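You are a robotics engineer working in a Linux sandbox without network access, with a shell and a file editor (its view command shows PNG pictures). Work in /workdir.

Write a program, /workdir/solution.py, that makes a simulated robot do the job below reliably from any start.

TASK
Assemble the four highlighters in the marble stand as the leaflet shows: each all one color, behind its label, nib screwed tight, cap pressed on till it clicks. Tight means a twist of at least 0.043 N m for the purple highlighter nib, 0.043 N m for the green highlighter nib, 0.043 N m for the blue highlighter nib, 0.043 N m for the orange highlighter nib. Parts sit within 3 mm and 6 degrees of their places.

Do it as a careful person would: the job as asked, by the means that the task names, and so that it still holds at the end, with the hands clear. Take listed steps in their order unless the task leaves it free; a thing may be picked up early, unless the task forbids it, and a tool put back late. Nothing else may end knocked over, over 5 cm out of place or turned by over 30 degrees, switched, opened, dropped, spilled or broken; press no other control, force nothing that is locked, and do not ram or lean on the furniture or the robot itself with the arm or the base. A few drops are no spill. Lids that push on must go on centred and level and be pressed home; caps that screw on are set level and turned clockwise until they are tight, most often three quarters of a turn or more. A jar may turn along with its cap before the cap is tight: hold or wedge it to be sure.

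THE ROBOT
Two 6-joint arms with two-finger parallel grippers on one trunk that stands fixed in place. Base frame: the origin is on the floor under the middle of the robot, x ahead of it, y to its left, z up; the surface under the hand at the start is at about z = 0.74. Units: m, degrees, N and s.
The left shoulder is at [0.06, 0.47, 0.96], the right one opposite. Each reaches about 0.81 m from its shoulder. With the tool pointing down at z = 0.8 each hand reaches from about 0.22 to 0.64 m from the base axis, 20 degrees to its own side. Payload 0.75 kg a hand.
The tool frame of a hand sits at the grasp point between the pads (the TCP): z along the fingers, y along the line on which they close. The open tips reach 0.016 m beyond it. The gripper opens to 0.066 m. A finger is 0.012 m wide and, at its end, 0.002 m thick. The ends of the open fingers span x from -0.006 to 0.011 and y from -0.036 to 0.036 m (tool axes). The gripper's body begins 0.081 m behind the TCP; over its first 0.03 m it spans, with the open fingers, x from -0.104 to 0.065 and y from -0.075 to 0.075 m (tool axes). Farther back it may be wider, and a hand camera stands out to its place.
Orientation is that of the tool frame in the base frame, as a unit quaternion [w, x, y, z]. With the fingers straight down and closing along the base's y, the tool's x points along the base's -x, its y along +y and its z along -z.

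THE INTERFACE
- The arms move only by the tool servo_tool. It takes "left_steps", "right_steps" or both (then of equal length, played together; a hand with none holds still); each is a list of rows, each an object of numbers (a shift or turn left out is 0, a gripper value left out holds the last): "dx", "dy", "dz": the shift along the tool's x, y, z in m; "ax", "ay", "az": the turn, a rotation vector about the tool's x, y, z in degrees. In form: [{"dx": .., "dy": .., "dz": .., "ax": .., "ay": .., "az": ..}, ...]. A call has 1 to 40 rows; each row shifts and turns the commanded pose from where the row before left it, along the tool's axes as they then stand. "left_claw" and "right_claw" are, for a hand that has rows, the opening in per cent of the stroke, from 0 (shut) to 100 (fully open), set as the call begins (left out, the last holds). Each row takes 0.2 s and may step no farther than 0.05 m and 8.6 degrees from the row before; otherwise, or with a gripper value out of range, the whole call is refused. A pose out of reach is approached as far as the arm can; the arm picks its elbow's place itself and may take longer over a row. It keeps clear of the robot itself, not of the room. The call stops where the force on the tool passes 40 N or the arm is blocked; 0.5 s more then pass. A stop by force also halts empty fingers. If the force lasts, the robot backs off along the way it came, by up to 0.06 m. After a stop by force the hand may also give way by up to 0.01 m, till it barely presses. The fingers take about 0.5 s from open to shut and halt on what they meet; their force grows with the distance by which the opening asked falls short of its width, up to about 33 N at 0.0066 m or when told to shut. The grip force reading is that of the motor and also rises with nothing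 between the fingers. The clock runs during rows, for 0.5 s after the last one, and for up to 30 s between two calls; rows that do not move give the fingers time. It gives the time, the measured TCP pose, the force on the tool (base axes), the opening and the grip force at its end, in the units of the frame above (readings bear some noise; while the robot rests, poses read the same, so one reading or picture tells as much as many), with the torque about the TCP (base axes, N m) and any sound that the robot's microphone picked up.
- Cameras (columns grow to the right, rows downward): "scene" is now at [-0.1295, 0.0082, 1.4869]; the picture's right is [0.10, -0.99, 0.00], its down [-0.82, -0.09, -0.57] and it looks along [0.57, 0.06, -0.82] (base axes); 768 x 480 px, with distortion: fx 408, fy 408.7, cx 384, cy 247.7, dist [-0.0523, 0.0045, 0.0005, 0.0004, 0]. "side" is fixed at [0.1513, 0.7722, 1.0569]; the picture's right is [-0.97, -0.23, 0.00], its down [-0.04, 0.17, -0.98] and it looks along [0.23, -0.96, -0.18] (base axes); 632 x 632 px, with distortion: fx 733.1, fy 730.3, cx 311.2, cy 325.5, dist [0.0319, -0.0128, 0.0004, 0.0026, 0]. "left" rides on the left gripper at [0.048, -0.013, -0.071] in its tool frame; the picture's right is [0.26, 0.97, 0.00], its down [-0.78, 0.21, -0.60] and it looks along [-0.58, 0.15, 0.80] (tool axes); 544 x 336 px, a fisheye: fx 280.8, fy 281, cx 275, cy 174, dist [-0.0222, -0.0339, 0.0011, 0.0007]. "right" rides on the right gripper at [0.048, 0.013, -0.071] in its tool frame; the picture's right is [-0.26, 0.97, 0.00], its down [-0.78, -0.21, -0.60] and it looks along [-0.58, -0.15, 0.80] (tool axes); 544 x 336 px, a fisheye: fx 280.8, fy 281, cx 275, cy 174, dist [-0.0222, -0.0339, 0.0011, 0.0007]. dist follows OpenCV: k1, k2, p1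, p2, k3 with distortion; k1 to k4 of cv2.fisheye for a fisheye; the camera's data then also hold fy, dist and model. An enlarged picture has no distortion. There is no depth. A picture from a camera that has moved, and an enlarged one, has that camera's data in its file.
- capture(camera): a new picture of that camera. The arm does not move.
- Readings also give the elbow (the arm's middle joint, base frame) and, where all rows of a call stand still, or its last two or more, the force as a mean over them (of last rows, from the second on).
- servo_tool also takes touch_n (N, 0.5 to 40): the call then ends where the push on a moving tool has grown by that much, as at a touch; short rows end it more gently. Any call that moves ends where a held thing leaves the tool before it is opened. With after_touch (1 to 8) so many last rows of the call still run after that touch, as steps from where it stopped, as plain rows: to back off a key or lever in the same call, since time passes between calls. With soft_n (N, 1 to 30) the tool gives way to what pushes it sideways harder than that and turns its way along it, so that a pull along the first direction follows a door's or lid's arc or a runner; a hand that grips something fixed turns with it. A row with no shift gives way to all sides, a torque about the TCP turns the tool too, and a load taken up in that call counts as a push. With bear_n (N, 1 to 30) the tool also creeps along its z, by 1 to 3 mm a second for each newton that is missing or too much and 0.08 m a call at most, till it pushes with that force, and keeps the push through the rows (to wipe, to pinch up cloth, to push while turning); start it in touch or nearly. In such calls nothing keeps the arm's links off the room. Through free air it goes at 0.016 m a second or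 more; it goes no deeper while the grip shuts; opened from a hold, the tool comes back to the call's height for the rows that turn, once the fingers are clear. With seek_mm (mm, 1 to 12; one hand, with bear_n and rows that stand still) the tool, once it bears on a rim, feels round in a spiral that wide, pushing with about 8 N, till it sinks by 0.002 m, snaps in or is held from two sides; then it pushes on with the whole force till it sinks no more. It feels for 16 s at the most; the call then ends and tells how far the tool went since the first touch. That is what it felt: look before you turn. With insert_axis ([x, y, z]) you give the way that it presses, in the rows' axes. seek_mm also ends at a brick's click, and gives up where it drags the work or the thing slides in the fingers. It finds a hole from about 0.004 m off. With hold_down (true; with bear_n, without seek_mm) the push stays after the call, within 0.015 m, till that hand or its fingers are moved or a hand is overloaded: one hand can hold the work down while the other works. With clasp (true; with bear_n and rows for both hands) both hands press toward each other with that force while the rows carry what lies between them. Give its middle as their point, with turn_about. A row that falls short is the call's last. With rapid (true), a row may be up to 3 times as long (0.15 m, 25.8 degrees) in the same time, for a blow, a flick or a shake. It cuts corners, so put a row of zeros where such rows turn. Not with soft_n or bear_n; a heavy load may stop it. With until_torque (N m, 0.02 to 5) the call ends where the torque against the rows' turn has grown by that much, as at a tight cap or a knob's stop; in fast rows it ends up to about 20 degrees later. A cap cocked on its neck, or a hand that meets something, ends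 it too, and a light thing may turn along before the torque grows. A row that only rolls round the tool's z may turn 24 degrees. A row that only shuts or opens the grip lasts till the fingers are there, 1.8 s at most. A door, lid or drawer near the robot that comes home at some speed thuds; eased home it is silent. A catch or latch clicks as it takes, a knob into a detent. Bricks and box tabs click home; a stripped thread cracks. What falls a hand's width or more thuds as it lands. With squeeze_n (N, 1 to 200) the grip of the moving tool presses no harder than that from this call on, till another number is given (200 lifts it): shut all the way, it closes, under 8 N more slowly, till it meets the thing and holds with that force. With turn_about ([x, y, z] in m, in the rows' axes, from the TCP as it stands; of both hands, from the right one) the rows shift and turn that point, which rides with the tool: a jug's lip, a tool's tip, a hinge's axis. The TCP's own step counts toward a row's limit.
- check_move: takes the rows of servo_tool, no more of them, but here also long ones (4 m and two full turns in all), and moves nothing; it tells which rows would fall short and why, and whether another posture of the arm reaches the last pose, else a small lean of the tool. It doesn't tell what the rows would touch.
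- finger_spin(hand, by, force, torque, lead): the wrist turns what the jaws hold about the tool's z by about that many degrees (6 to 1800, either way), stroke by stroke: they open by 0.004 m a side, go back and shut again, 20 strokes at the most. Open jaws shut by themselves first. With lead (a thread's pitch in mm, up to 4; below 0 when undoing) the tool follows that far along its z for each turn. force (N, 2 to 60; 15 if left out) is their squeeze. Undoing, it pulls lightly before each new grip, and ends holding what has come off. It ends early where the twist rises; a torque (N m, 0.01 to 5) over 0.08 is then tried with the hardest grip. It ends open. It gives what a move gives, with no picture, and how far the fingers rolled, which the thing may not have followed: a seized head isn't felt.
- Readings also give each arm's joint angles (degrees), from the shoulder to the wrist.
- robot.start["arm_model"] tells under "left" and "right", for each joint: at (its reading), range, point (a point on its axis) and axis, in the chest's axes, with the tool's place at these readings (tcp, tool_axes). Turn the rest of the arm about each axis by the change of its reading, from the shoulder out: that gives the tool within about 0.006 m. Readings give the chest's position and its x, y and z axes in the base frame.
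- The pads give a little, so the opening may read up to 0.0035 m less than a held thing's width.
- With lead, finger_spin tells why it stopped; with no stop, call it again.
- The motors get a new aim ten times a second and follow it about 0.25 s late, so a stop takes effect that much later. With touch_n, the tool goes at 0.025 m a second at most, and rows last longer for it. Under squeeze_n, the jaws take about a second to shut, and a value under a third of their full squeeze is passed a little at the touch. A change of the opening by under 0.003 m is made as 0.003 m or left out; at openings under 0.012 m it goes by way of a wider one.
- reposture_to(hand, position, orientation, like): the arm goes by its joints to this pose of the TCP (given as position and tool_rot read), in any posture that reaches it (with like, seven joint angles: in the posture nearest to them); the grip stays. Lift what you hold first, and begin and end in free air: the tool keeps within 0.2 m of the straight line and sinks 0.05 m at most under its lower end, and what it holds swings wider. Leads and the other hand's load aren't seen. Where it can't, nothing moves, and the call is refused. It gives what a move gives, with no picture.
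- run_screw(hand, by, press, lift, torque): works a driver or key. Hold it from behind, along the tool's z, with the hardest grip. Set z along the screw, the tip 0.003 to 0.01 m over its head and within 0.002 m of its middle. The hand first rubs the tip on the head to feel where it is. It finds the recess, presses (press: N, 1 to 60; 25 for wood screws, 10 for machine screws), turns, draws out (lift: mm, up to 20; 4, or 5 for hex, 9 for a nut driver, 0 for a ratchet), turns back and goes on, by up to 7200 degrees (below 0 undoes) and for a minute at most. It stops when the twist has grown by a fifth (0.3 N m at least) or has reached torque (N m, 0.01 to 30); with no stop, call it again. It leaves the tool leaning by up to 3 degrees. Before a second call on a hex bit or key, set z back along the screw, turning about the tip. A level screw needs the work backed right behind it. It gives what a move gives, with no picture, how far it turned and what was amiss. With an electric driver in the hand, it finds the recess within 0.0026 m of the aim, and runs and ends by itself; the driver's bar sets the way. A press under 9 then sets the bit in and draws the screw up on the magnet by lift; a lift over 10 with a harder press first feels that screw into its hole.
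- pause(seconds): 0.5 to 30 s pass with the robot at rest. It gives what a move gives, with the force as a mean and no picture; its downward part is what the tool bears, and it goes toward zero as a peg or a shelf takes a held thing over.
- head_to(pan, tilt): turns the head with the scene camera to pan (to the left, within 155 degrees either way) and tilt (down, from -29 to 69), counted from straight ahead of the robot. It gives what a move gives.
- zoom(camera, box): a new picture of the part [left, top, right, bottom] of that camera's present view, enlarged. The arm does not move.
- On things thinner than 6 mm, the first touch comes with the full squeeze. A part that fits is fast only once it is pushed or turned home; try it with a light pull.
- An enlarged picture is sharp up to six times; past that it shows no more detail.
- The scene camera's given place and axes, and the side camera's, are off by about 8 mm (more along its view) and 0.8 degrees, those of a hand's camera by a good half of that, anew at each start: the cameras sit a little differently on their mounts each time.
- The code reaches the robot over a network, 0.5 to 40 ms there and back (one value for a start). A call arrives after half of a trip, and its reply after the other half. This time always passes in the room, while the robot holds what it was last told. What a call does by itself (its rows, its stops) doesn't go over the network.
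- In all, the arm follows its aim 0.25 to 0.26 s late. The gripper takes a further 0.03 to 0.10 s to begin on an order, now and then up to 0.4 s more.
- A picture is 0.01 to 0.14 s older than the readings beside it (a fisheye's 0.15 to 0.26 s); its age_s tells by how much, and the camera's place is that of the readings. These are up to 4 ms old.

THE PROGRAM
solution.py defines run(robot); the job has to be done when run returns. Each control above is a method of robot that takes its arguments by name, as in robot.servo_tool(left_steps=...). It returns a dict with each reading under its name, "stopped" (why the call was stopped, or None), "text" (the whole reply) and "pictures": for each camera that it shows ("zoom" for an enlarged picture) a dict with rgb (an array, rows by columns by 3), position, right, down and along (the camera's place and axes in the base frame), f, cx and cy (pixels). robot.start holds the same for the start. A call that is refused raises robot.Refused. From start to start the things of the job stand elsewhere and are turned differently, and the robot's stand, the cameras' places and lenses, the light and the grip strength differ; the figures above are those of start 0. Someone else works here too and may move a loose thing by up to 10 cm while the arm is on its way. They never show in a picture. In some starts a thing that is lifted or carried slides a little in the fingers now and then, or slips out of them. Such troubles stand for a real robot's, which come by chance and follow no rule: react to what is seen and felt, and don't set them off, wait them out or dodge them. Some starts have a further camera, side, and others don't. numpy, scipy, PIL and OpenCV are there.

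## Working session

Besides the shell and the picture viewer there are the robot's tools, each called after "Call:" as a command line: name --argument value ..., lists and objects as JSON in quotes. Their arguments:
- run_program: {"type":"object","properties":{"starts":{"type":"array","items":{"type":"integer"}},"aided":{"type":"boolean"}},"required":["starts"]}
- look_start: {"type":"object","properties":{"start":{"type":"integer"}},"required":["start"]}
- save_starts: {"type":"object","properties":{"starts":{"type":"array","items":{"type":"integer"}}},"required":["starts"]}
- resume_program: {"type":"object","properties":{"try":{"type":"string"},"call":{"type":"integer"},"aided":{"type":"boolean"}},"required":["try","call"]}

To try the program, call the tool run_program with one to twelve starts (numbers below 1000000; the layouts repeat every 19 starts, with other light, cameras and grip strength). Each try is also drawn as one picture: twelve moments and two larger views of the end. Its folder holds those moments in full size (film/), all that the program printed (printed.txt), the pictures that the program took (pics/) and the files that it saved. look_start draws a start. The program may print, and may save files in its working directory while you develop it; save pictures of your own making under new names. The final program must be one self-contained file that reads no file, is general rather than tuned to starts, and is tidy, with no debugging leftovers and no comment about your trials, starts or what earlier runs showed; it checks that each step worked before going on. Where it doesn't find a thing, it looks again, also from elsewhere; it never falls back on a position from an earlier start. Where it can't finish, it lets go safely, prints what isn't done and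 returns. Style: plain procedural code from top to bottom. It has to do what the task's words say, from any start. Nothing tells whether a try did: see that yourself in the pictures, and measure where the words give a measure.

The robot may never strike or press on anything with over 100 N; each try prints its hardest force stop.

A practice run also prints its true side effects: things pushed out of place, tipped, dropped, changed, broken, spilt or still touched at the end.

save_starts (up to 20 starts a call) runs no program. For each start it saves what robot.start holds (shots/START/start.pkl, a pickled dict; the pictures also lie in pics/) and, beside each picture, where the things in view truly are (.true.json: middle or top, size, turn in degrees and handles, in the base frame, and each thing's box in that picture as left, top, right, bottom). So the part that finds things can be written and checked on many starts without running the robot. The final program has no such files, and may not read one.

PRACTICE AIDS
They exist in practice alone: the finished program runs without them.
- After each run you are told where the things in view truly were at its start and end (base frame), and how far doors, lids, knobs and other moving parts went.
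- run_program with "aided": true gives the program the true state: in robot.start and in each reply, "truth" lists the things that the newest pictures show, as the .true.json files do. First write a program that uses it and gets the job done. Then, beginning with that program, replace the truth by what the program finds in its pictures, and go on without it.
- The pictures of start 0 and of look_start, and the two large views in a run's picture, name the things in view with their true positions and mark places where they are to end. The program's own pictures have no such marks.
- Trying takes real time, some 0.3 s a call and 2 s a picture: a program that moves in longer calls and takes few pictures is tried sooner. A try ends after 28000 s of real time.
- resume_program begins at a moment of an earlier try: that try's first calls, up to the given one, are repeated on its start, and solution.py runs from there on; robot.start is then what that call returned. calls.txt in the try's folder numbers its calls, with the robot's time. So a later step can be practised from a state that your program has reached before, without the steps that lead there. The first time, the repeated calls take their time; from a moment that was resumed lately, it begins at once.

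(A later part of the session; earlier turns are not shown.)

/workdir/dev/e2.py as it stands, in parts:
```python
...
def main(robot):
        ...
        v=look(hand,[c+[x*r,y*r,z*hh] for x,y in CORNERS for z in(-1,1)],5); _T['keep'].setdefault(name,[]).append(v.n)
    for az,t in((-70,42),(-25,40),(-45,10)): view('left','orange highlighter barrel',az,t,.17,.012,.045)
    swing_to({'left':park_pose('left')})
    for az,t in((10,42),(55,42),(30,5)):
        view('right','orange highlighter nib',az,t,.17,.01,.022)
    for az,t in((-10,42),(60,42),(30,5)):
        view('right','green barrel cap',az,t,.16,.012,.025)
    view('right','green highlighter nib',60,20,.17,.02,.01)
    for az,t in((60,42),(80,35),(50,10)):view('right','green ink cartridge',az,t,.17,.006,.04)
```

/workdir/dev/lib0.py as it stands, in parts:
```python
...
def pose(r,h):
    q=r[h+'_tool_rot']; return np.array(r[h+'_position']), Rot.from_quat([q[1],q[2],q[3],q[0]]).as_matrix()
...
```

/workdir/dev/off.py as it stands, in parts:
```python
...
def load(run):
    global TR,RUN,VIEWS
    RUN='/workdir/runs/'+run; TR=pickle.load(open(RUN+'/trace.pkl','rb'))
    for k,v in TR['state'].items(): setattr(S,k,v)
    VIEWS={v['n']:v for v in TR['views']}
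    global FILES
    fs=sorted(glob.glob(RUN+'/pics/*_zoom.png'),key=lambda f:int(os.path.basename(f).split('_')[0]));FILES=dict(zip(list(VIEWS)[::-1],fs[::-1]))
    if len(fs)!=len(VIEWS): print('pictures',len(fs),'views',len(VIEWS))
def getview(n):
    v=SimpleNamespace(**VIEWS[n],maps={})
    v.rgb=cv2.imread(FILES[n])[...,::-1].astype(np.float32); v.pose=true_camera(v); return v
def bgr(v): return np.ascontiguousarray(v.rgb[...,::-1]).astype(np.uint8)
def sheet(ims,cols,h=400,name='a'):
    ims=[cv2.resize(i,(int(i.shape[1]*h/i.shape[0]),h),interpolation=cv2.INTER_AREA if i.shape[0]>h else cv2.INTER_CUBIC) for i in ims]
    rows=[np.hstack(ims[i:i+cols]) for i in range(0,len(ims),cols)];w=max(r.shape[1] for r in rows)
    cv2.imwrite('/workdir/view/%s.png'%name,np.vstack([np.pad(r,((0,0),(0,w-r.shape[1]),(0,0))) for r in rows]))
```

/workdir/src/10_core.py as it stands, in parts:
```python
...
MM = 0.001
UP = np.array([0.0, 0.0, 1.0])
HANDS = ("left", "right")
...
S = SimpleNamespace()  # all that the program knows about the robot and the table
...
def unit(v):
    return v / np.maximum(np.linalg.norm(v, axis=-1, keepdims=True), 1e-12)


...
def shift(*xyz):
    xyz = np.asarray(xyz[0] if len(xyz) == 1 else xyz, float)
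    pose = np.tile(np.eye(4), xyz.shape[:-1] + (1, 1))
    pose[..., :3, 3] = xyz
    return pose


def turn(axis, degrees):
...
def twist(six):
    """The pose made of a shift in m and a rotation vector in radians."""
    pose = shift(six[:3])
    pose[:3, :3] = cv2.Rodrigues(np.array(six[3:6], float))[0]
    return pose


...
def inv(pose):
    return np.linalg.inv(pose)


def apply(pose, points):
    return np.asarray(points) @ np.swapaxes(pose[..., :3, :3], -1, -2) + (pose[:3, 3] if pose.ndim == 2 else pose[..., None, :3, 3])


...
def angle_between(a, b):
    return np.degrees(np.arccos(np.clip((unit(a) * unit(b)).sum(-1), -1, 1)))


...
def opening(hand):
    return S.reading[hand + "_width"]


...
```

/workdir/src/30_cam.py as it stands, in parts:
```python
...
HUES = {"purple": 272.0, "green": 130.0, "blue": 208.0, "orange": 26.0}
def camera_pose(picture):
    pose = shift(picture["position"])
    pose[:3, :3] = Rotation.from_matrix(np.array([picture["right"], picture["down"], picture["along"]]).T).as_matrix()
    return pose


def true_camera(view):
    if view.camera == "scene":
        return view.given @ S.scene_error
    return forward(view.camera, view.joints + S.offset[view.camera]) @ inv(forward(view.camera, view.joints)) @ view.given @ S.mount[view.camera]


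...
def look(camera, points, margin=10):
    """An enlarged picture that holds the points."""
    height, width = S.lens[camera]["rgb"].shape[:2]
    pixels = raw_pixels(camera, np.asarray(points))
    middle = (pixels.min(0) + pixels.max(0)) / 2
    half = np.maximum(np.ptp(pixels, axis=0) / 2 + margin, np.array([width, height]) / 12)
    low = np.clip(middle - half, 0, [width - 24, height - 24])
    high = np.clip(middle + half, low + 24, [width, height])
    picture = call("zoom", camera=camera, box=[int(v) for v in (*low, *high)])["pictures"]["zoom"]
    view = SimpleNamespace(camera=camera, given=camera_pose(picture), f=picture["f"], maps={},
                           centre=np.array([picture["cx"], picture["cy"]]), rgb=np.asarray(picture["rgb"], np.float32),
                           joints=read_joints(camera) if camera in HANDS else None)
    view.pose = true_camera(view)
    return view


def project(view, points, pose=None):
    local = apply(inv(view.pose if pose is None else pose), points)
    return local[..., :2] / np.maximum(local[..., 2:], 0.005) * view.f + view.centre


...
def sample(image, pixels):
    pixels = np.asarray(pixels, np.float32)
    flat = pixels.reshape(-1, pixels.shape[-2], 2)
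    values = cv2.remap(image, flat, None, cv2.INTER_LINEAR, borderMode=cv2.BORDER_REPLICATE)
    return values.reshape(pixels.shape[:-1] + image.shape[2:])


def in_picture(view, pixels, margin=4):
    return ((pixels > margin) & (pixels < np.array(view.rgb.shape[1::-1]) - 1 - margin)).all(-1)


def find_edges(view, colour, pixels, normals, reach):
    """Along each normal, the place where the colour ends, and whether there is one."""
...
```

View /workdir/view/a.png

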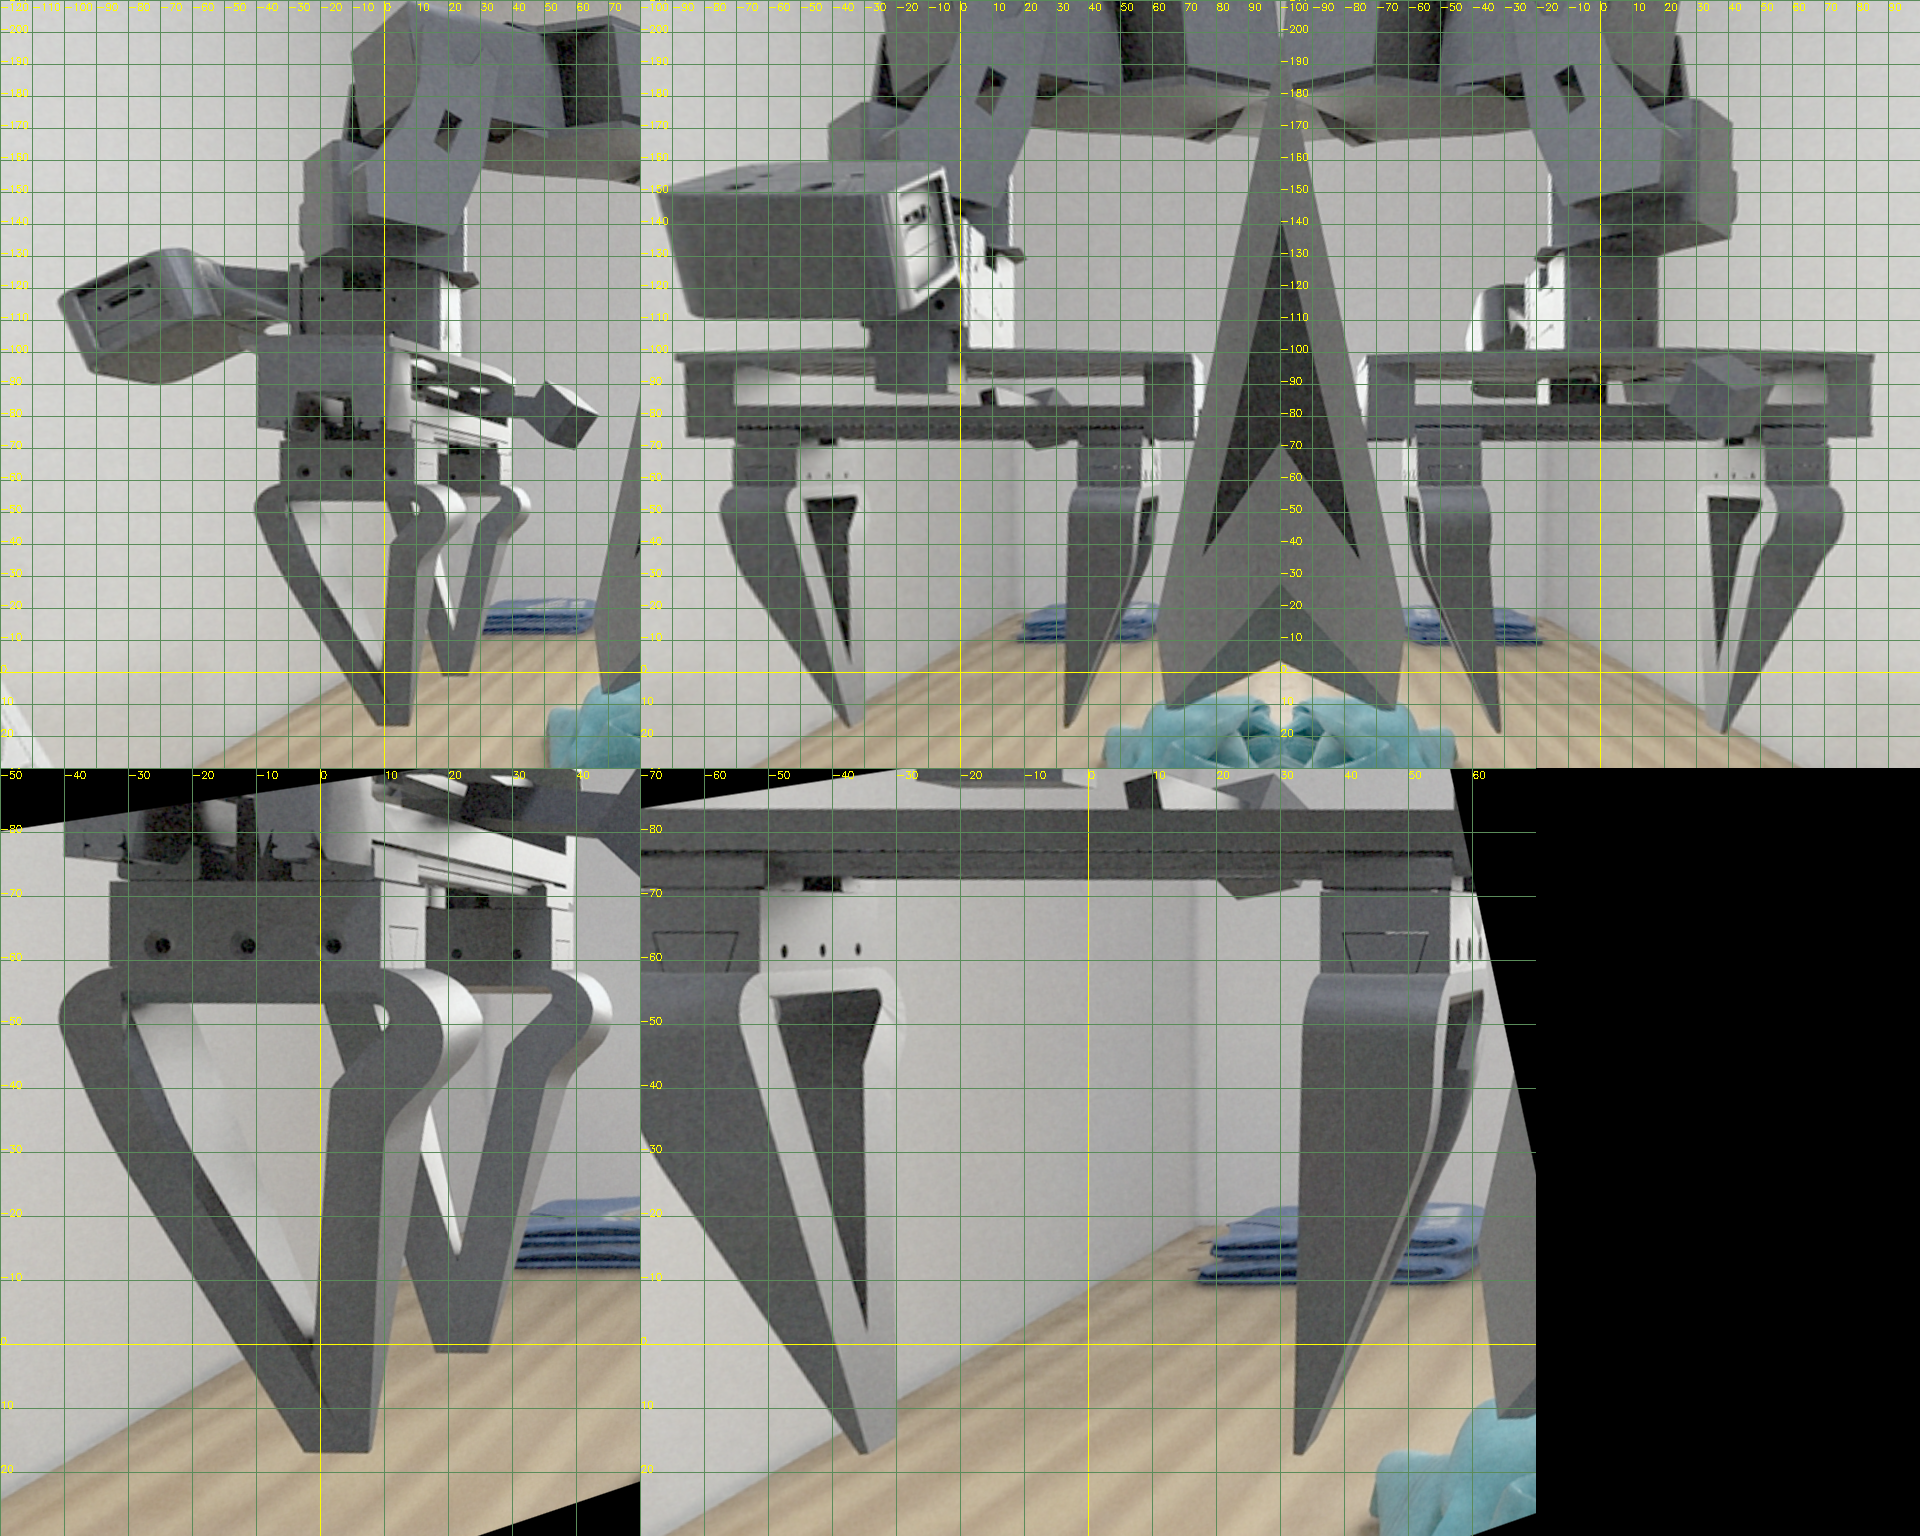

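```bash
cd /workdir; cat > dev/shots.py <<'E'
def shotview(i,cam='scene'):
    st=pickle.load(open('/workdir/shots/%d/start.pkl'%i,'rb')); p=st['pictures'][cam]
    K=np.array([[p['f'],0,p['cx']],[0,p.get('fy',p['f']),p['cy']],[0,0,1]]); rgb=np.asarray(p['rgb'])
    K2=K.copy();K2[1,1]=K2[0,0]
    rgb=cv2.undistort(rgb,K,np.array(p['dist']),None,K2)
    v=SimpleNamespace(camera=cam,given=camera_pose(p),pose=camera_pose(p),f=p['f'],centre=np.array([p['cx'],p['cy']]),rgb=rgb.astype(np.float32),maps={})
    return v,st
def truth(i):
    T={}
    for f in glob.glob('/workdir/shots/%d/pics/*.true.json'%i):
        for t in json.load(open(f))['things']: T[t['name']]=t
    return T
E
python3 - <<'E'
exec(open('/workdir/dev/off.py').read()); exec(open('/workdir/dev/shots.py').read())
ims=[]
for i in range(19):
    v,st=shotview(i); ppm=0.38
    Y,X=np.meshgrid(np.arange(650,-480,-1/ppm),np.arange(850,150,-1/ppm))
    px=project(v,np.stack([X*MM,Y*MM,np.full_like(X,.74)],-1).reshape(-1,3)).reshape(X.shape+(2,)).astype(np.float32)
    im=cv2.remap(bgr(v),px,None,cv2.INTER_LINEAR)
    for x in(300,600,700): cv2.line(im,(0,int((850-x)*ppm)),(999,int((850-x)*ppm)),(0,255,255),1)
    for y in(400,0,-400): cv2.line(im,(int((650-y)*ppm),0),(int((650-y)*ppm),999),(0,255,255),1)
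    cv2.putText(im,str(i),(2,14),0,.5,(0,0,255),2);ims.append(im)
ims.append(cv2.imread('start0/pics/000_side.png'))
sheet(ims,4,ims[0].shape[0])
E
```

```text
(no output)
```

View /workdir/view/a.png

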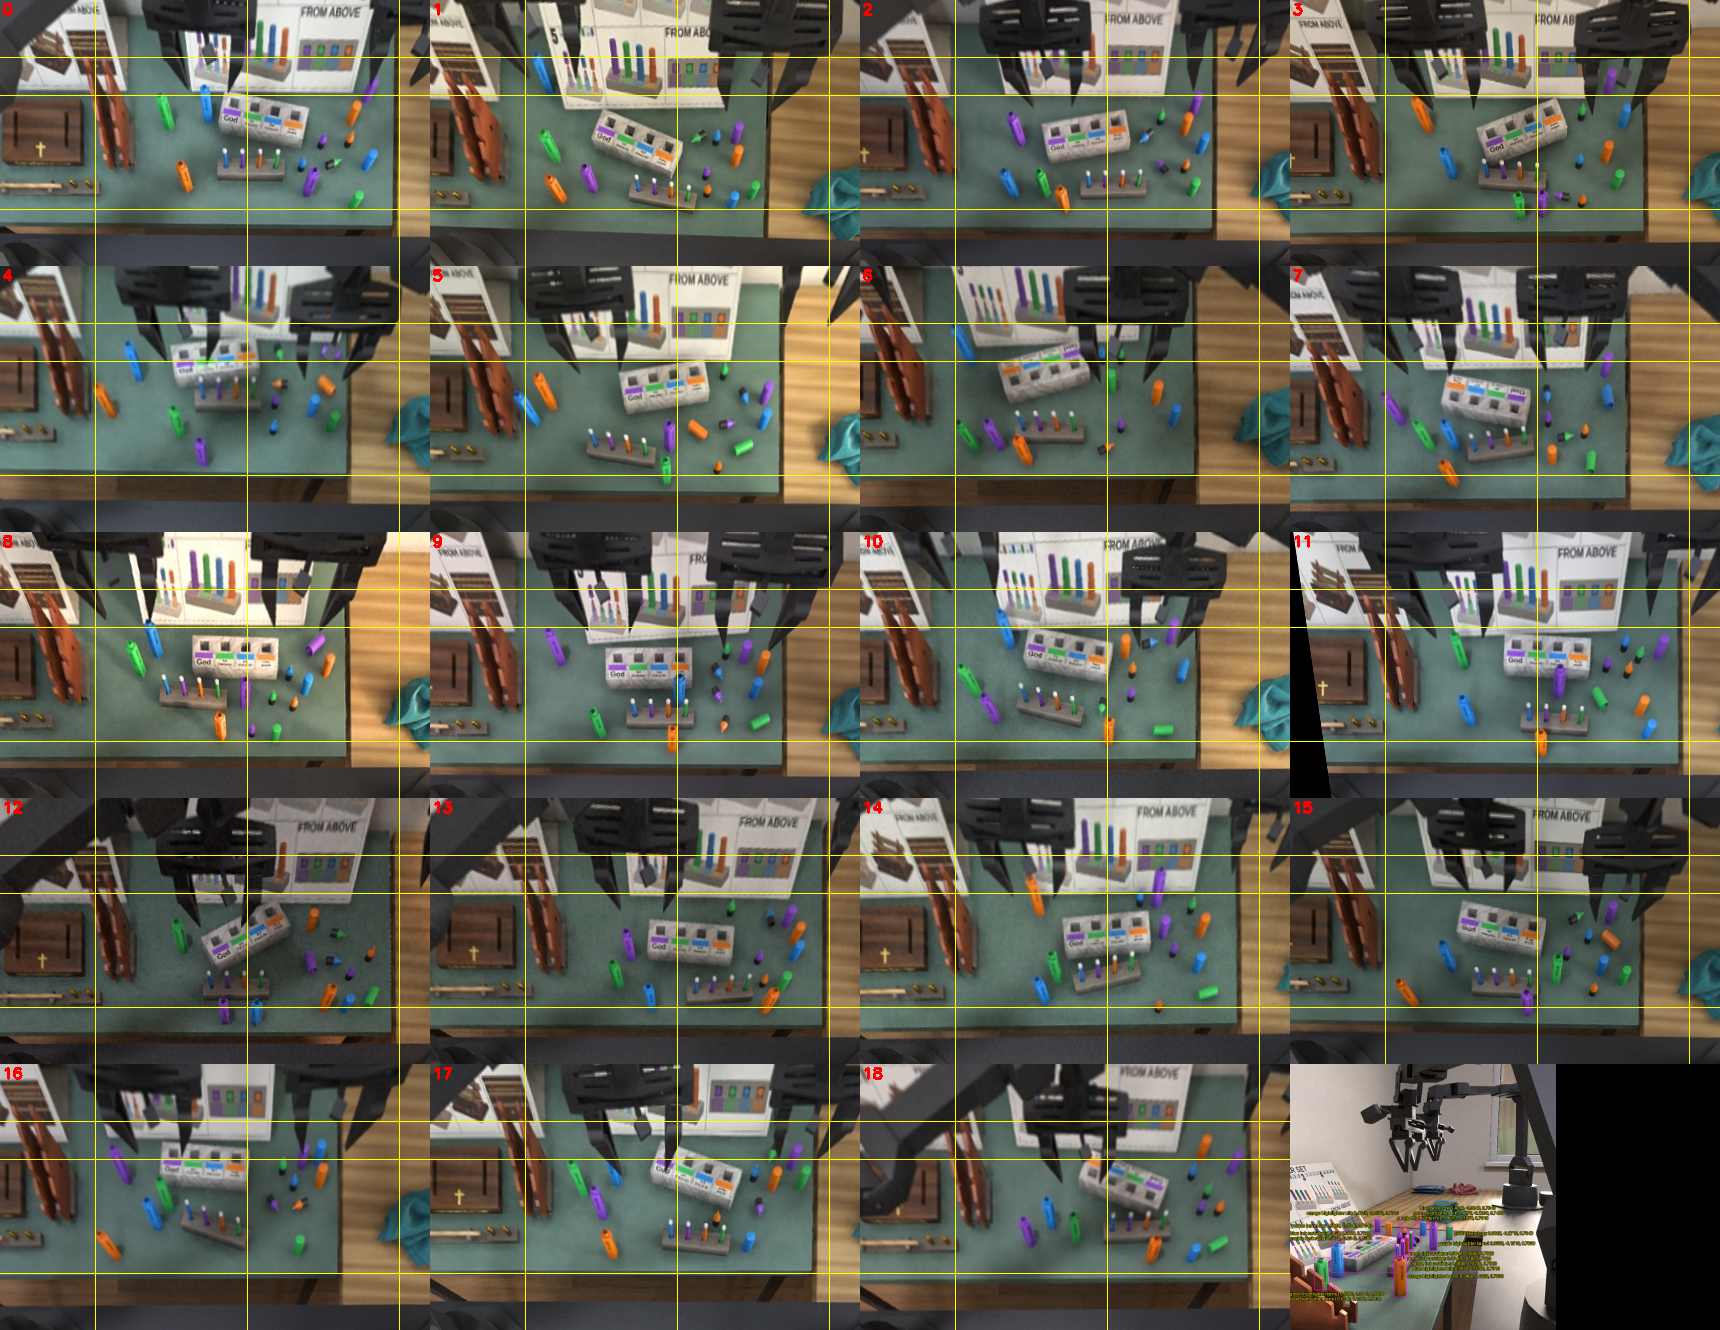

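```bash
cd /workdir; cat > src/50_parts.py <<'E'


# ---------------------------------------------------------------- shapes, and fitting them to pictures

# Convex pieces from the lower end up: paint (None for the part's colour), half length of the flat
# sides, and the profile as (half width, height), all in mm.
SHAPES = {
    "barrel": [(None, 9.0, [(9.6, 0), (10.6, 0.6), (11, 2), (11, 76), (10.6, 77.4), (9.6, 78)]), (None, 0, [(6.8, 78), (6.8, 86)])],
    "cartridge": [(None, 0, [(3.3, 0), (4.5, 2), (4.5, 66)]), ("white", 0, [(4.5, 66), (4.5, 72), (3.3, 74)])],
    "nib": [("black", 0, [(8.8, 0), (8.8, 17)]), (None, 0, [(8.8, 17), (8.8, 21), (4.2, 33)]), (None, 0, [(2.3, 33), (2.3, 38), (0.9, 41.5)])],
    "cap": [(None, 0, [(11.5, 0), (11.5, 47.5), (6, 48)])],
}
KINDS = tuple(SHAPES)
LENGTH = {kind: pieces[-1][2][-1][1] * MM for kind, pieces in SHAPES.items()}
RADIUS = {kind: max(r for piece in pieces for r, _ in piece[2]) * MM for kind, pieces in SHAPES.items()}
PAINTS = (*HUES, "black", "white")
FINGER = np.array([(16.5, -2.5, 8, 1.8), (0, -9.5, 10, 8.5), (-20, -18, 13, 17), (-35, -24, 17, 21), (-50, -29, 25, 22), (-72, -24, 19, 23)]) * MM


def piece_points(flat, profile, count=64):
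    angles = (np.arange(count) + 0.5) * 2 * np.pi / count
    around = np.c_[np.cos(angles), np.sin(angles)]
    return np.vstack([np.c_[flat * np.sign(around) + (r - flat) * around, np.full(count, z)] for r, z in profile]) * MM


MESHES = {kind: [piece_points(flat, profile) for _, flat, profile in pieces] for kind, pieces in SHAPES.items()}


def box_points(low, high):
    return np.array([[x, y, z] for x in (low[0], high[0]) for y in (low[1], high[1]) for z in (low[2], high[2])])


def part_box(kind, pose, grow=0.0):
    r = RADIUS[kind] + grow
    return apply(pose, box_points([-r, -r, -grow], [r, r, LENGTH[kind] + grow]))


def middle(kind, pose):
    return pose[..., :3, 3] + pose[..., :3, 2] * LENGTH[kind] / 2


def pieces_of(view, part, pose):
    """A part's pieces as (paint, points), the farthest from the camera first."""
    eye = apply(inv(pose), view.pose[:3, 3])[2]
    pieces = [(paint or part.colour, mesh) for (paint, _, _), mesh in zip(SHAPES[part.kind], MESHES[part.kind])]
    return sorted(pieces, key=lambda piece: -max(piece[1][0, 2] - eye, eye - piece[1][-1, 2]))


def fill(image, pixels, value, corner=(0, 0)):
    hull = cv2.convexHull(np.clip(pixels - corner, -8000, 8000).astype(np.float32))
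    cv2.fillConvexPoly(image, np.round(hull * 8).astype(np.int32), value, shift=3)


def finger_mask(view, held):
    """The pixels where the camera's own fingers may hide something, or hide the thing they hold."""
    mask = np.zeros(view.rgb.shape[:2], np.uint8)
    if view.camera in HANDS:
        eye = apply(inv(view.tool), view.pose[:3, 3])
        for side in (-1, 1):
            if not held or side * eye[1] > view.opening / 2 - MM:
                rings = [box_points([x0 - MM, side * (view.opening / 2 - 0.5 * MM), z], [x1 + MM, side * (view.opening / 2 + thick + MM), z + MM])
                         for z, x0, x1, thick in FINGER[:5]]
                for a, b in zip(rings, rings[1:]):
                    fill(mask, project(view, apply(view.tool, np.vstack([a, b]))), 1)
    return mask


def outline(view, part, pose, others):
    """Points on the part's visible edges in a picture: for each paint, the points and the outward normals."""
    drawing = np.zeros(view.rgb.shape[:2], np.uint8)
    near = lambda thing: -np.linalg.norm(middle(thing[0].kind, thing[1])[:2] - view.pose[:2, 3])
    own = []
    for thing, at in sorted([(other, other.pose) for other in others] + [(part, pose)], key=near):
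        if apply(inv(view.pose), middle(thing.kind, at))[2] > 0.03:
            for paint, mesh in pieces_of(view, thing, at):
                pixels = project(view, apply(at, mesh))
                label = PAINTS.index(paint) + (11 if thing is part else 1)
                fill(drawing, pixels, label)
                if thing is part:
                    own.append((paint, label, mesh, pixels))
    edges = []
    for paint, label, mesh, pixels in own:
        loop = cv2.convexHull(pixels.astype(np.float32), returnPoints=False)[:, 0]
        loop = np.r_[loop, loop[0]]
        run = np.r_[0, np.cumsum(np.linalg.norm(np.diff(pixels[loop], axis=0), axis=1))]
        at = np.linspace(0, run[-1], int(np.clip(run[-1] / 6, 24, 140)), endpoint=False)
        points = np.stack([np.interp(at, run, mesh[loop, i]) for i in range(3)], 1)
        normals = unit(np.diff(pixels[loop], axis=0)[np.searchsorted(run, at, "right") - 1])[:, ::-1] * [1, -1]
        spots = project(view, apply(pose, points))
        inside, outside = (np.clip(np.round(spots + step * normals).astype(int), 0, np.array(drawing.shape[::-1]) - 1) for step in (-2, 3))
        seen = in_picture(view, spots) & (drawing[inside[:, 1], inside[:, 0]] == label) & (drawing[outside[:, 1], outside[:, 0]] % 10 != label % 10)
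        edges.append((paint, points[seen], normals[seen]))
    return edges


def fit_part(views, part, pose, frame, spread, others=(), held=False):
    """Moves a pose, as far as `spread` allows along and about the axes of `frame`, till the part's edges fit the pictures.

    Gives the pose and the share of the visible edges that were found where they belong."""
    pivot = shift(middle(part.kind, pose)) @ frame
    spread = np.r_[np.array(spread[:3]) * MM, np.radians(spread[3:])]
    moved = lambda x: pivot @ twist(x * spread) @ inv(pivot) @ pose
    masks = [finger_mask(view, held).astype(np.float32) for view in views]
    scales = [view.f * MM / np.linalg.norm(pivot[:3, 3] - view.pose[:3, 3]) for view in views]
    x, share = np.zeros(6), 0.0
    for reach in (4, 3, 2, 1.2, 0.6, 0.4):
        sights = []
        for view, mask, scale in zip(views, masks, scales):
            for paint, points, normals in outline(view, part, moved(x), others):
                if len(points):
                    pixels = project(view, apply(moved(x), points))
                    found, good = find_edges(view, paint, pixels, normals, max(round(reach * scale), 2))
                    clear = sample(mask, pixels) + sample(mask, found + 2 * normals) * good == 0
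                    sights.append((view, points[clear], found[clear], normals[clear], good[clear], max(0.08 * scale, 0.4), paint))
        if sum(sight[4].sum() for sight in sights) < 20:
            return moved(x), 0.0
        misses = lambda x: np.concatenate([((project(view, apply(moved(x), points)) - found) * normals).sum(1)[good] / noise
                                           for view, points, found, normals, good, noise, _ in sights])
        for _ in range(4):
            miss = misses(x)
            slopes = np.array([misses(x + step) - miss for step in 1e-4 * np.eye(6)]).T / 1e-4
            weights = 0.05 / (1 + (miss / (3 * reach)) ** 2) / max(reach, 1) ** 2
            x = x - np.linalg.solve(slopes.T * weights @ slopes + np.eye(6), slopes.T @ (weights * miss) + x)
        coloured = np.concatenate([np.full(sight[4].sum(), sight[6] in HUES) for sight in sights])
        share = (abs(misses(x)[coloured]) < 3.5).sum() / max(sum(len(sight[4]) for sight in sights if sight[6] in HUES), 40)
    return moved(x), share
E
python3 - <<'E'
s=open('/workdir/src/30_cam.py').read()
s=s.replace('''    view.pose = true_camera(view)
    return view''','''    view.pose = true_camera(view)
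    if camera in HANDS:
        view.tool, view.opening = view.pose @ inv(S.seat[camera] @ S.mount[camera]), opening(camera)
    return view''')
open('/workdir/src/30_cam.py','w').write(s)
s=open('/workdir/dev/off.py').read()
s=s.replace("v.pose=true_camera(v); return v","v.pose=true_camera(v)\n    if v.camera in HANDS: v.tool=v.pose@inv(S.seat[v.camera]@S.mount[v.camera]); v.opening=v.widths[v.camera]\n    return v")
s+='''
def overlay(v,part,pose,others=(),held=False,k=1):
    im=cv2.resize(bgr(v),None,fx=k,fy=k,interpolation=cv2.INTER_CUBIC)
    for c in cv2.findContours(finger_mask(v,held),cv2.RETR_LIST,cv2.CHAIN_APPROX_NONE)[0]: cv2.polylines(im,[c*k],True,(255,255,0),1)
    for paint,pts,nr in outline(v,part,pose,others):
        for p in project(v,apply(pose,pts)) if len(pts) else []: cv2.circle(im,tuple(np.round(((p+.5)*k-.5)*8).astype(int)),8,(0,0,255) if paint!='orange' else (255,255,255),-1,cv2.LINE_AA,3)
    return im
'''
open('/workdir/dev/off.py','w').write(s)
E
cat > dev/prof.py <<'E'
exec(open('/workdir/dev/off.py').read())
def setshape(kind,pieces):
    SHAPES[kind]=pieces; MESHES[kind]=[piece_points(f,p) for _,f,p in pieces]
def fitshape(kind,colour,views,poses,make,p0,sig,spread=(3,3,3,1,1,10),held=False):
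    part=SimpleNamespace(kind=kind,colour=colour); p=np.array(p0,float); p0=p.copy(); sig=np.array(sig,float)
    setshape(kind,make(p))
    poses=[fit_part([v],part,P,np.eye(4),spread,held=held)[0] for v,P in zip(views,poses)]
    base=list(poses); X=np.zeros((len(views),6))
    for reach in (16,10,6,4,3,3):
        setshape(kind,make(p)); sights=[]
        allpts=np.vstack(MESHES[kind])
        for i,v in enumerate(views):
            P=base[i]@twist(X[i]); m=finger_mask(v,held).astype(np.float32)
            for (paint,pts,nr),(_,mesh) in zip(outline(v,part,P,()),pieces_of(v,part,P)):
                if not len(pts): continue
                px=project(v,apply(P,pts)); f,g=find_edges(v,paint,px,nr,reach); g&=sample(m,px)+sample(m,f+2*nr)==0
                j=[k for k,mm in enumerate(MESHES[kind]) if mm is mesh][0]
                sights.append((i,j,f[g],nr[g]))
        def res(x):
            pc=make(x[:len(p)]); XX=x[len(p):].reshape(-1,6); out=[]
            for i,j,f,nr in sights:
                px=project(views[i],apply(base[i]@twist(XX[i]),piece_points(*pc[j][1:])))
                h=ConvexHull(px).equations
                out.append((f@h[:,:2].T+h[:,2]).max(1))
            return np.concatenate(out+[(x[:len(p)]-p0)/sig,(XX/([.002]*3+[.02,.02,.1])).ravel()])
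        r=least_squares(res,np.r_[p,X.ravel()],loss='soft_l1',f_scale=.5,x_scale=np.r_[np.ones(len(p)),np.tile([.001]*3+[.02]*3,len(views))],diff_step=None,max_nfev=10)
        p=r.x[:len(p)];X=r.x[len(p):].reshape(-1,6)
    setshape(kind,make(p)); poses=[b@twist(x) for b,x in zip(base,X)]
    print(kind,p.round(2),'med res',np.median(abs(r.fun)).round(2))
    for P in poses: print('   ',P[:3,3].round(4),'tilt',angle_between(P[:3,2],UP).round(2))
    return part,poses
E
python3 - <<'E'
exec(open('/workdir/dev/prof.py').read())
load('010_start0'); cal=(S.offset,S.mount,S.scene_error); V={n:getview(n) for n in(69,72,75,79,82,85,88)}
load('009_start0'); S.offset,S.mount,S.scene_error=cal; V.update({n:getview(n) for n in(33,35,37,39,42,46,44,48,50)})
ims=[]
def go(kind,col,ns,P,make,p0,sig):
    vs=[V[n] for n in ns]
    part,poses=fitshape(kind,col,vs,[P]*len(vs),make,p0,sig)
    ims.extend(overlay(v,part,Q) for v,Q in list(zip(vs,poses))[:2])
go('barrel','orange',(72,35,69,75,33),shift(.347,.165,.74)@turn('z',-140),lambda p:[(None,11-p[0],[(11-p[1],0),(11-.293*p[1],.293*p[1]),(11,p[1]),(11,p[2]-p[1]),(11-.293*p[1],p[2]-.293*p[1]),(11-p[1],p[2])]),(None,0,[(p[3],p[2]),(p[3],p[4]-.5),(p[3]-.4,p[4])])],[2,1.5,78,6.8,86],[1,1,2,1,2])
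go('cartridge','blue',(37,39),shift(.386,.063,.745),lambda p:[(None,0,[(p[0],22),(p[0],p[1])]),('white',0,[(p[4],p[1]),(p[4],p[2]),(p[3],74)])],[4.5,66,72,3.3,4.5],[.05,2,1,1,.3])
go('nib','orange',(79,82,85,42,46),shift(.462,-.254,.74),lambda p:[('black',0,[(p[0],0),(p[0],p[1])]),(None,0,[(p[2],p[1]),(p[2],p[3]),(p[4],p[5])]),(None,0,[(p[6],p[5]),(p[6],p[7]),(p[8],p[9])])],[8.8,17,8.8,21,4.2,33,2.3,38,.9,41.5],[.3,3,.3,3,1,3,1,3,1,.3])
go('cap','blue',(44,48),shift(.405,-.301,.74),lambda p:[(None,0,[(p[0],0),(p[1],p[2]),(6,p[3])])],[11.5,11.5,47.5,48],[.2,.5,1,.3])
go('cap','green',(88,),shift(.303,-.268,.74),lambda p:[(None,0,[(p[0],0),(p[1],p[2]),(6,p[3])])],[11.5,11.5,47.5,48],[.2,.5,1,.3])
sheet(ims[:8],4,480)
E
```

```text
barrel [ 4.12  1.26 77.85  6.62 85.81] med res 0.09
    [0.3469 0.1644 0.7402] tilt 0.22
    [0.3474 0.1639 0.7411] tilt 0.41
    [0.3468 0.1647 0.7403] tilt 0.08
    [0.3472 0.1643 0.7403] tilt 0.1
    [0.3462 0.1622 0.7395] tilt 0.16
cartridge [ 4.51 68.26 72.22  3.28  4.52] med res 0.15
    [0.3815 0.0646 0.748 ] tilt 1.0
    [0.3794 0.063  0.7499] tilt 0.89
nib [ 8.85 17.16  8.84 22.99  4.08 31.85  2.39 36.4  -0.86 40.01] med res 0.12
    [ 0.46   -0.2545  0.7441] tilt 0.96
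    [ 0.4618 -0.2575  0.7437] tilt 1.13
    [ 0.4629 -0.2543  0.7457] tilt 0.19
    [ 0.4594 -0.2508  0.7429] tilt 0.6
    [ 0.4629 -0.2565  0.7452] tilt 0.61
cap [11.61 11.26 48.3  48.  ] med res 0.16
    [ 0.4077 -0.3031  0.7384] tilt 3.4
    [ 0.4077 -0.3019  0.7392] tilt 3.84
cap [11.53 11.39 47.49 48.  ] med res 0.14
    [ 0.3074 -0.2691  0.7389] tilt 1.97
```

View /workdir/view/a.png

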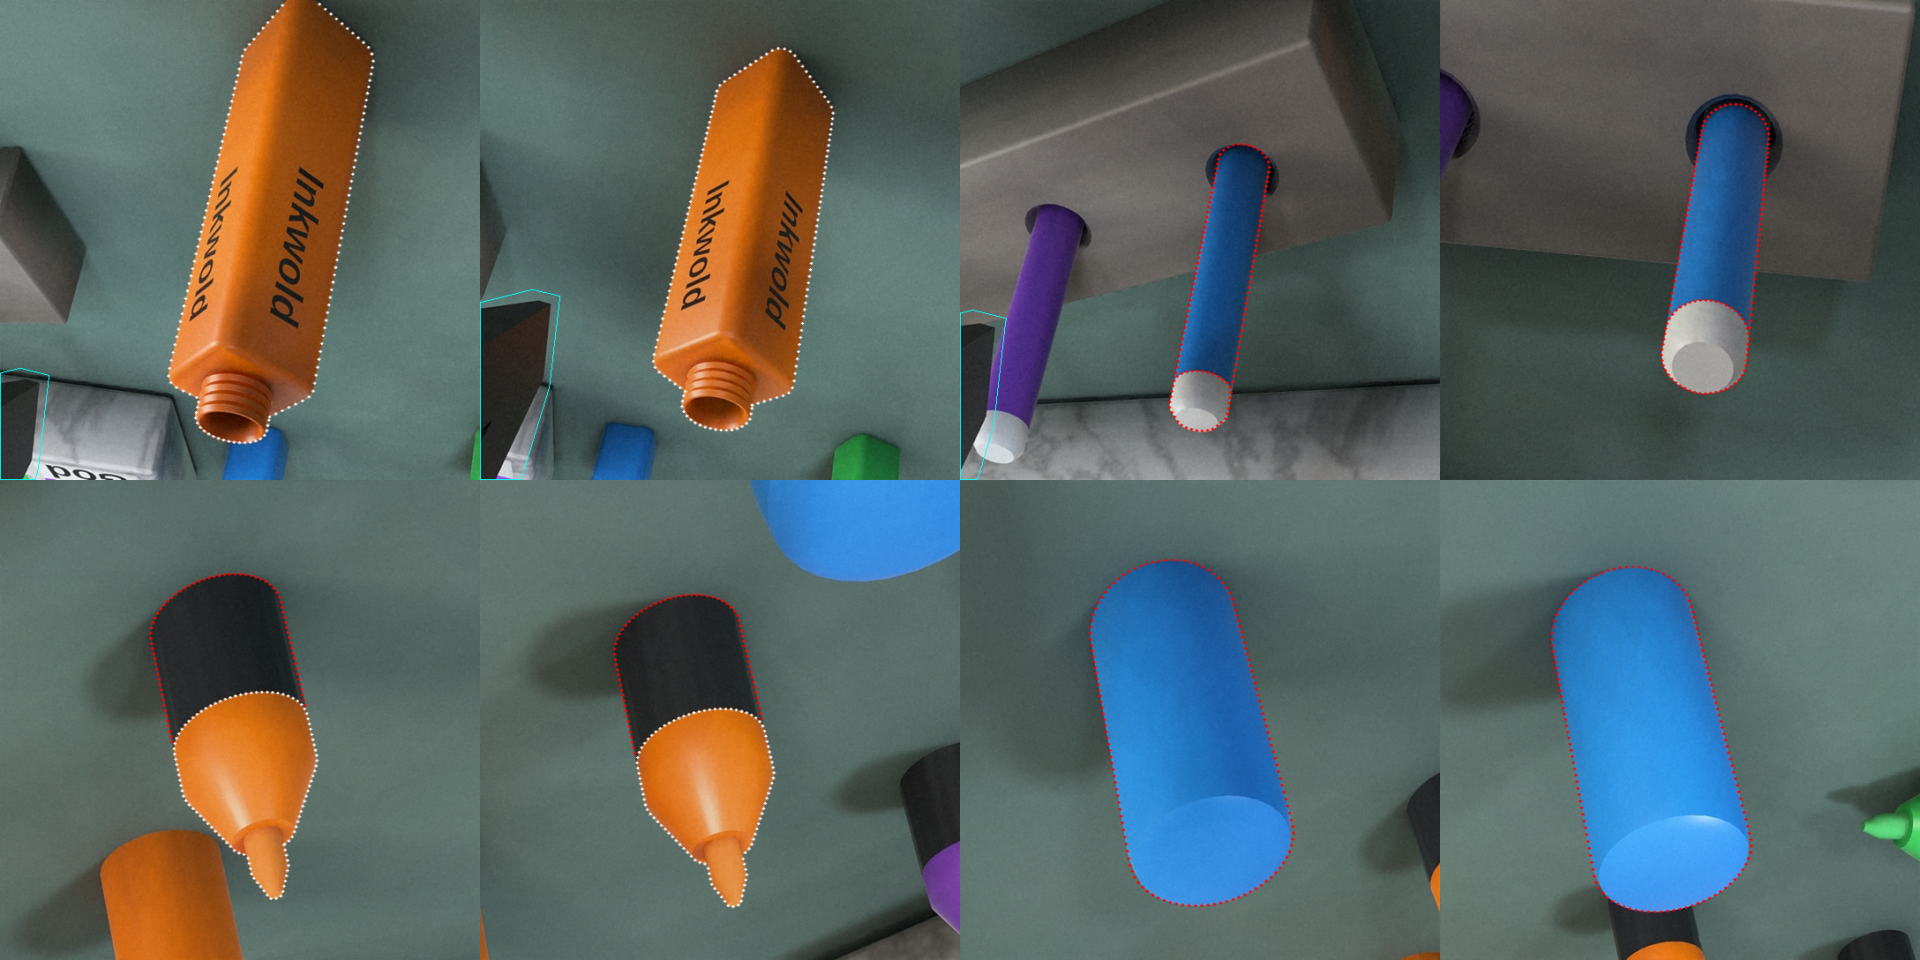

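```bash
cd /workdir; sed -i 's/held=False):\n    part=Simple/X/; s/def fitshape(kind,colour,views,poses,make,p0,sig,spread=(3,3,3,1,1,10),held=False):/def fitshape(kind,colour,views,poses,make,p0,sig,spread=(3,3,3,1,1,10),held=False,z=None):/; s/return np.concatenate(out+\[/pin=[] if z is None else [np.r_[((b@twist(q))[2,3]-z)\/2e-5,(b@twist(q))[:2,2]\/1e-4] for b,q in zip(base,XX)]\n            return np.concatenate(out+pin+[/' dev/prof.py
python3 - <<'E'
exec(open('/workdir/dev/prof.py').read())
load('010_start0'); cal=(S.offset,S.mount,S.scene_error); V={n:getview(n) for n in(69,72,75,79,82,85,88)}
load('009_start0'); S.offset,S.mount,S.scene_error=cal; V.update({n:getview(n) for n in(33,35,37,39,42,46,44,48,50)})
def go(kind,col,ns,P,make,p0,sig,z):
    vs=[V[n] for n in ns]
    part,poses=fitshape(kind,col,vs,[P]*len(vs),make,p0,sig,spread=(3,3,.01,.01,.01,10),z=z)
go('cartridge','blue',(37,39),shift(.386,.063,.745),lambda p:[(None,0,[(p[0],22),(p[0],p[1])]),('white',0,[(p[4],p[1]),(p[4],p[2]),(p[3],p[5])])],[4.5,68,72,3.3,4.5,74],[1,2,1,1,1,2],None)
go('nib','orange',(79,82,85),shift(.462,-.254,.7403),lambda p:[('black',0,[(p[0],0),(p[0],p[1])]),(None,0,[(p[2],p[1]),(p[2],p[3]),(p[4],p[5])]),(None,0,[(p[6],p[5]),(p[6],p[7]),(p[8],p[9])])],[9.15,17.7,9.15,23.8,4.2,33,2.4,37.7,.9,41.5],[1,3,1,3,1,3,1,3,1,1],.7403)
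go('cap','blue',(44,48),shift(.405,-.301,.7403),lambda p:[(None,0,[(p[0],0),(p[1],p[2]),(6,p[3])])],[11.5,11.5,47.5,48],[1,1,1,1],.7403)
go('cap','green',(88,),shift(.303,-.268,.7403),lambda p:[(None,0,[(p[0],0),(p[1],p[2]),(6,p[3])])],[11.5,11.5,47.5,48],[1,1,1,1],.7403)
part=SimpleNamespace(kind='nib',colour='green')
P=shift(.407,-.217,.7494)@turn('z',-67)@turn('y',90)@shift(0,0,-.021)
for k in(0,180):
    Q,s=fit_part([V[50]],part,P@shift(0,0,.021)@turn('x',k)@shift(0,0,-.021),np.eye(4),(4,4,4,5,5,10)); print(k,s,middle('nib',Q),Q[:3,2])
E
```

```text
cartridge [ 4.63 69.9  73.98  3.71  4.63 75.3 ] med res 0.15
    [0.3845 0.0625 0.7444] tilt 0.39
    [0.3817 0.0628 0.7453] tilt 0.58
nib [ 9.13 17.95  9.12 23.83  4.23 33.05  2.47 37.79  0.9  41.56] med res 0.15
    [ 0.4649 -0.2534  0.7403] tilt 0.0
    [ 0.4644 -0.2537  0.7403] tilt 0.0
    [ 0.4643 -0.2532  0.7403] tilt 0.0
cap [11.42 11.39 46.13 48.  ] med res 0.18
    [ 0.4057 -0.3031  0.7403] tilt 0.0
    [ 0.4065 -0.303   0.7403] tilt 0.0
cap [11.35 11.36 46.62 48.  ] med res 0.12
    [ 0.3052 -0.2688  0.7403] tilt 0.0
0 0.9120879120879121 [ 0.4104 -0.2164  0.7487] [ 0.4033 -0.915  -0.0021]
180 0.0 [ 0.4104 -0.2173  0.7491] [-0.4091  0.9125 -0.0065]
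```

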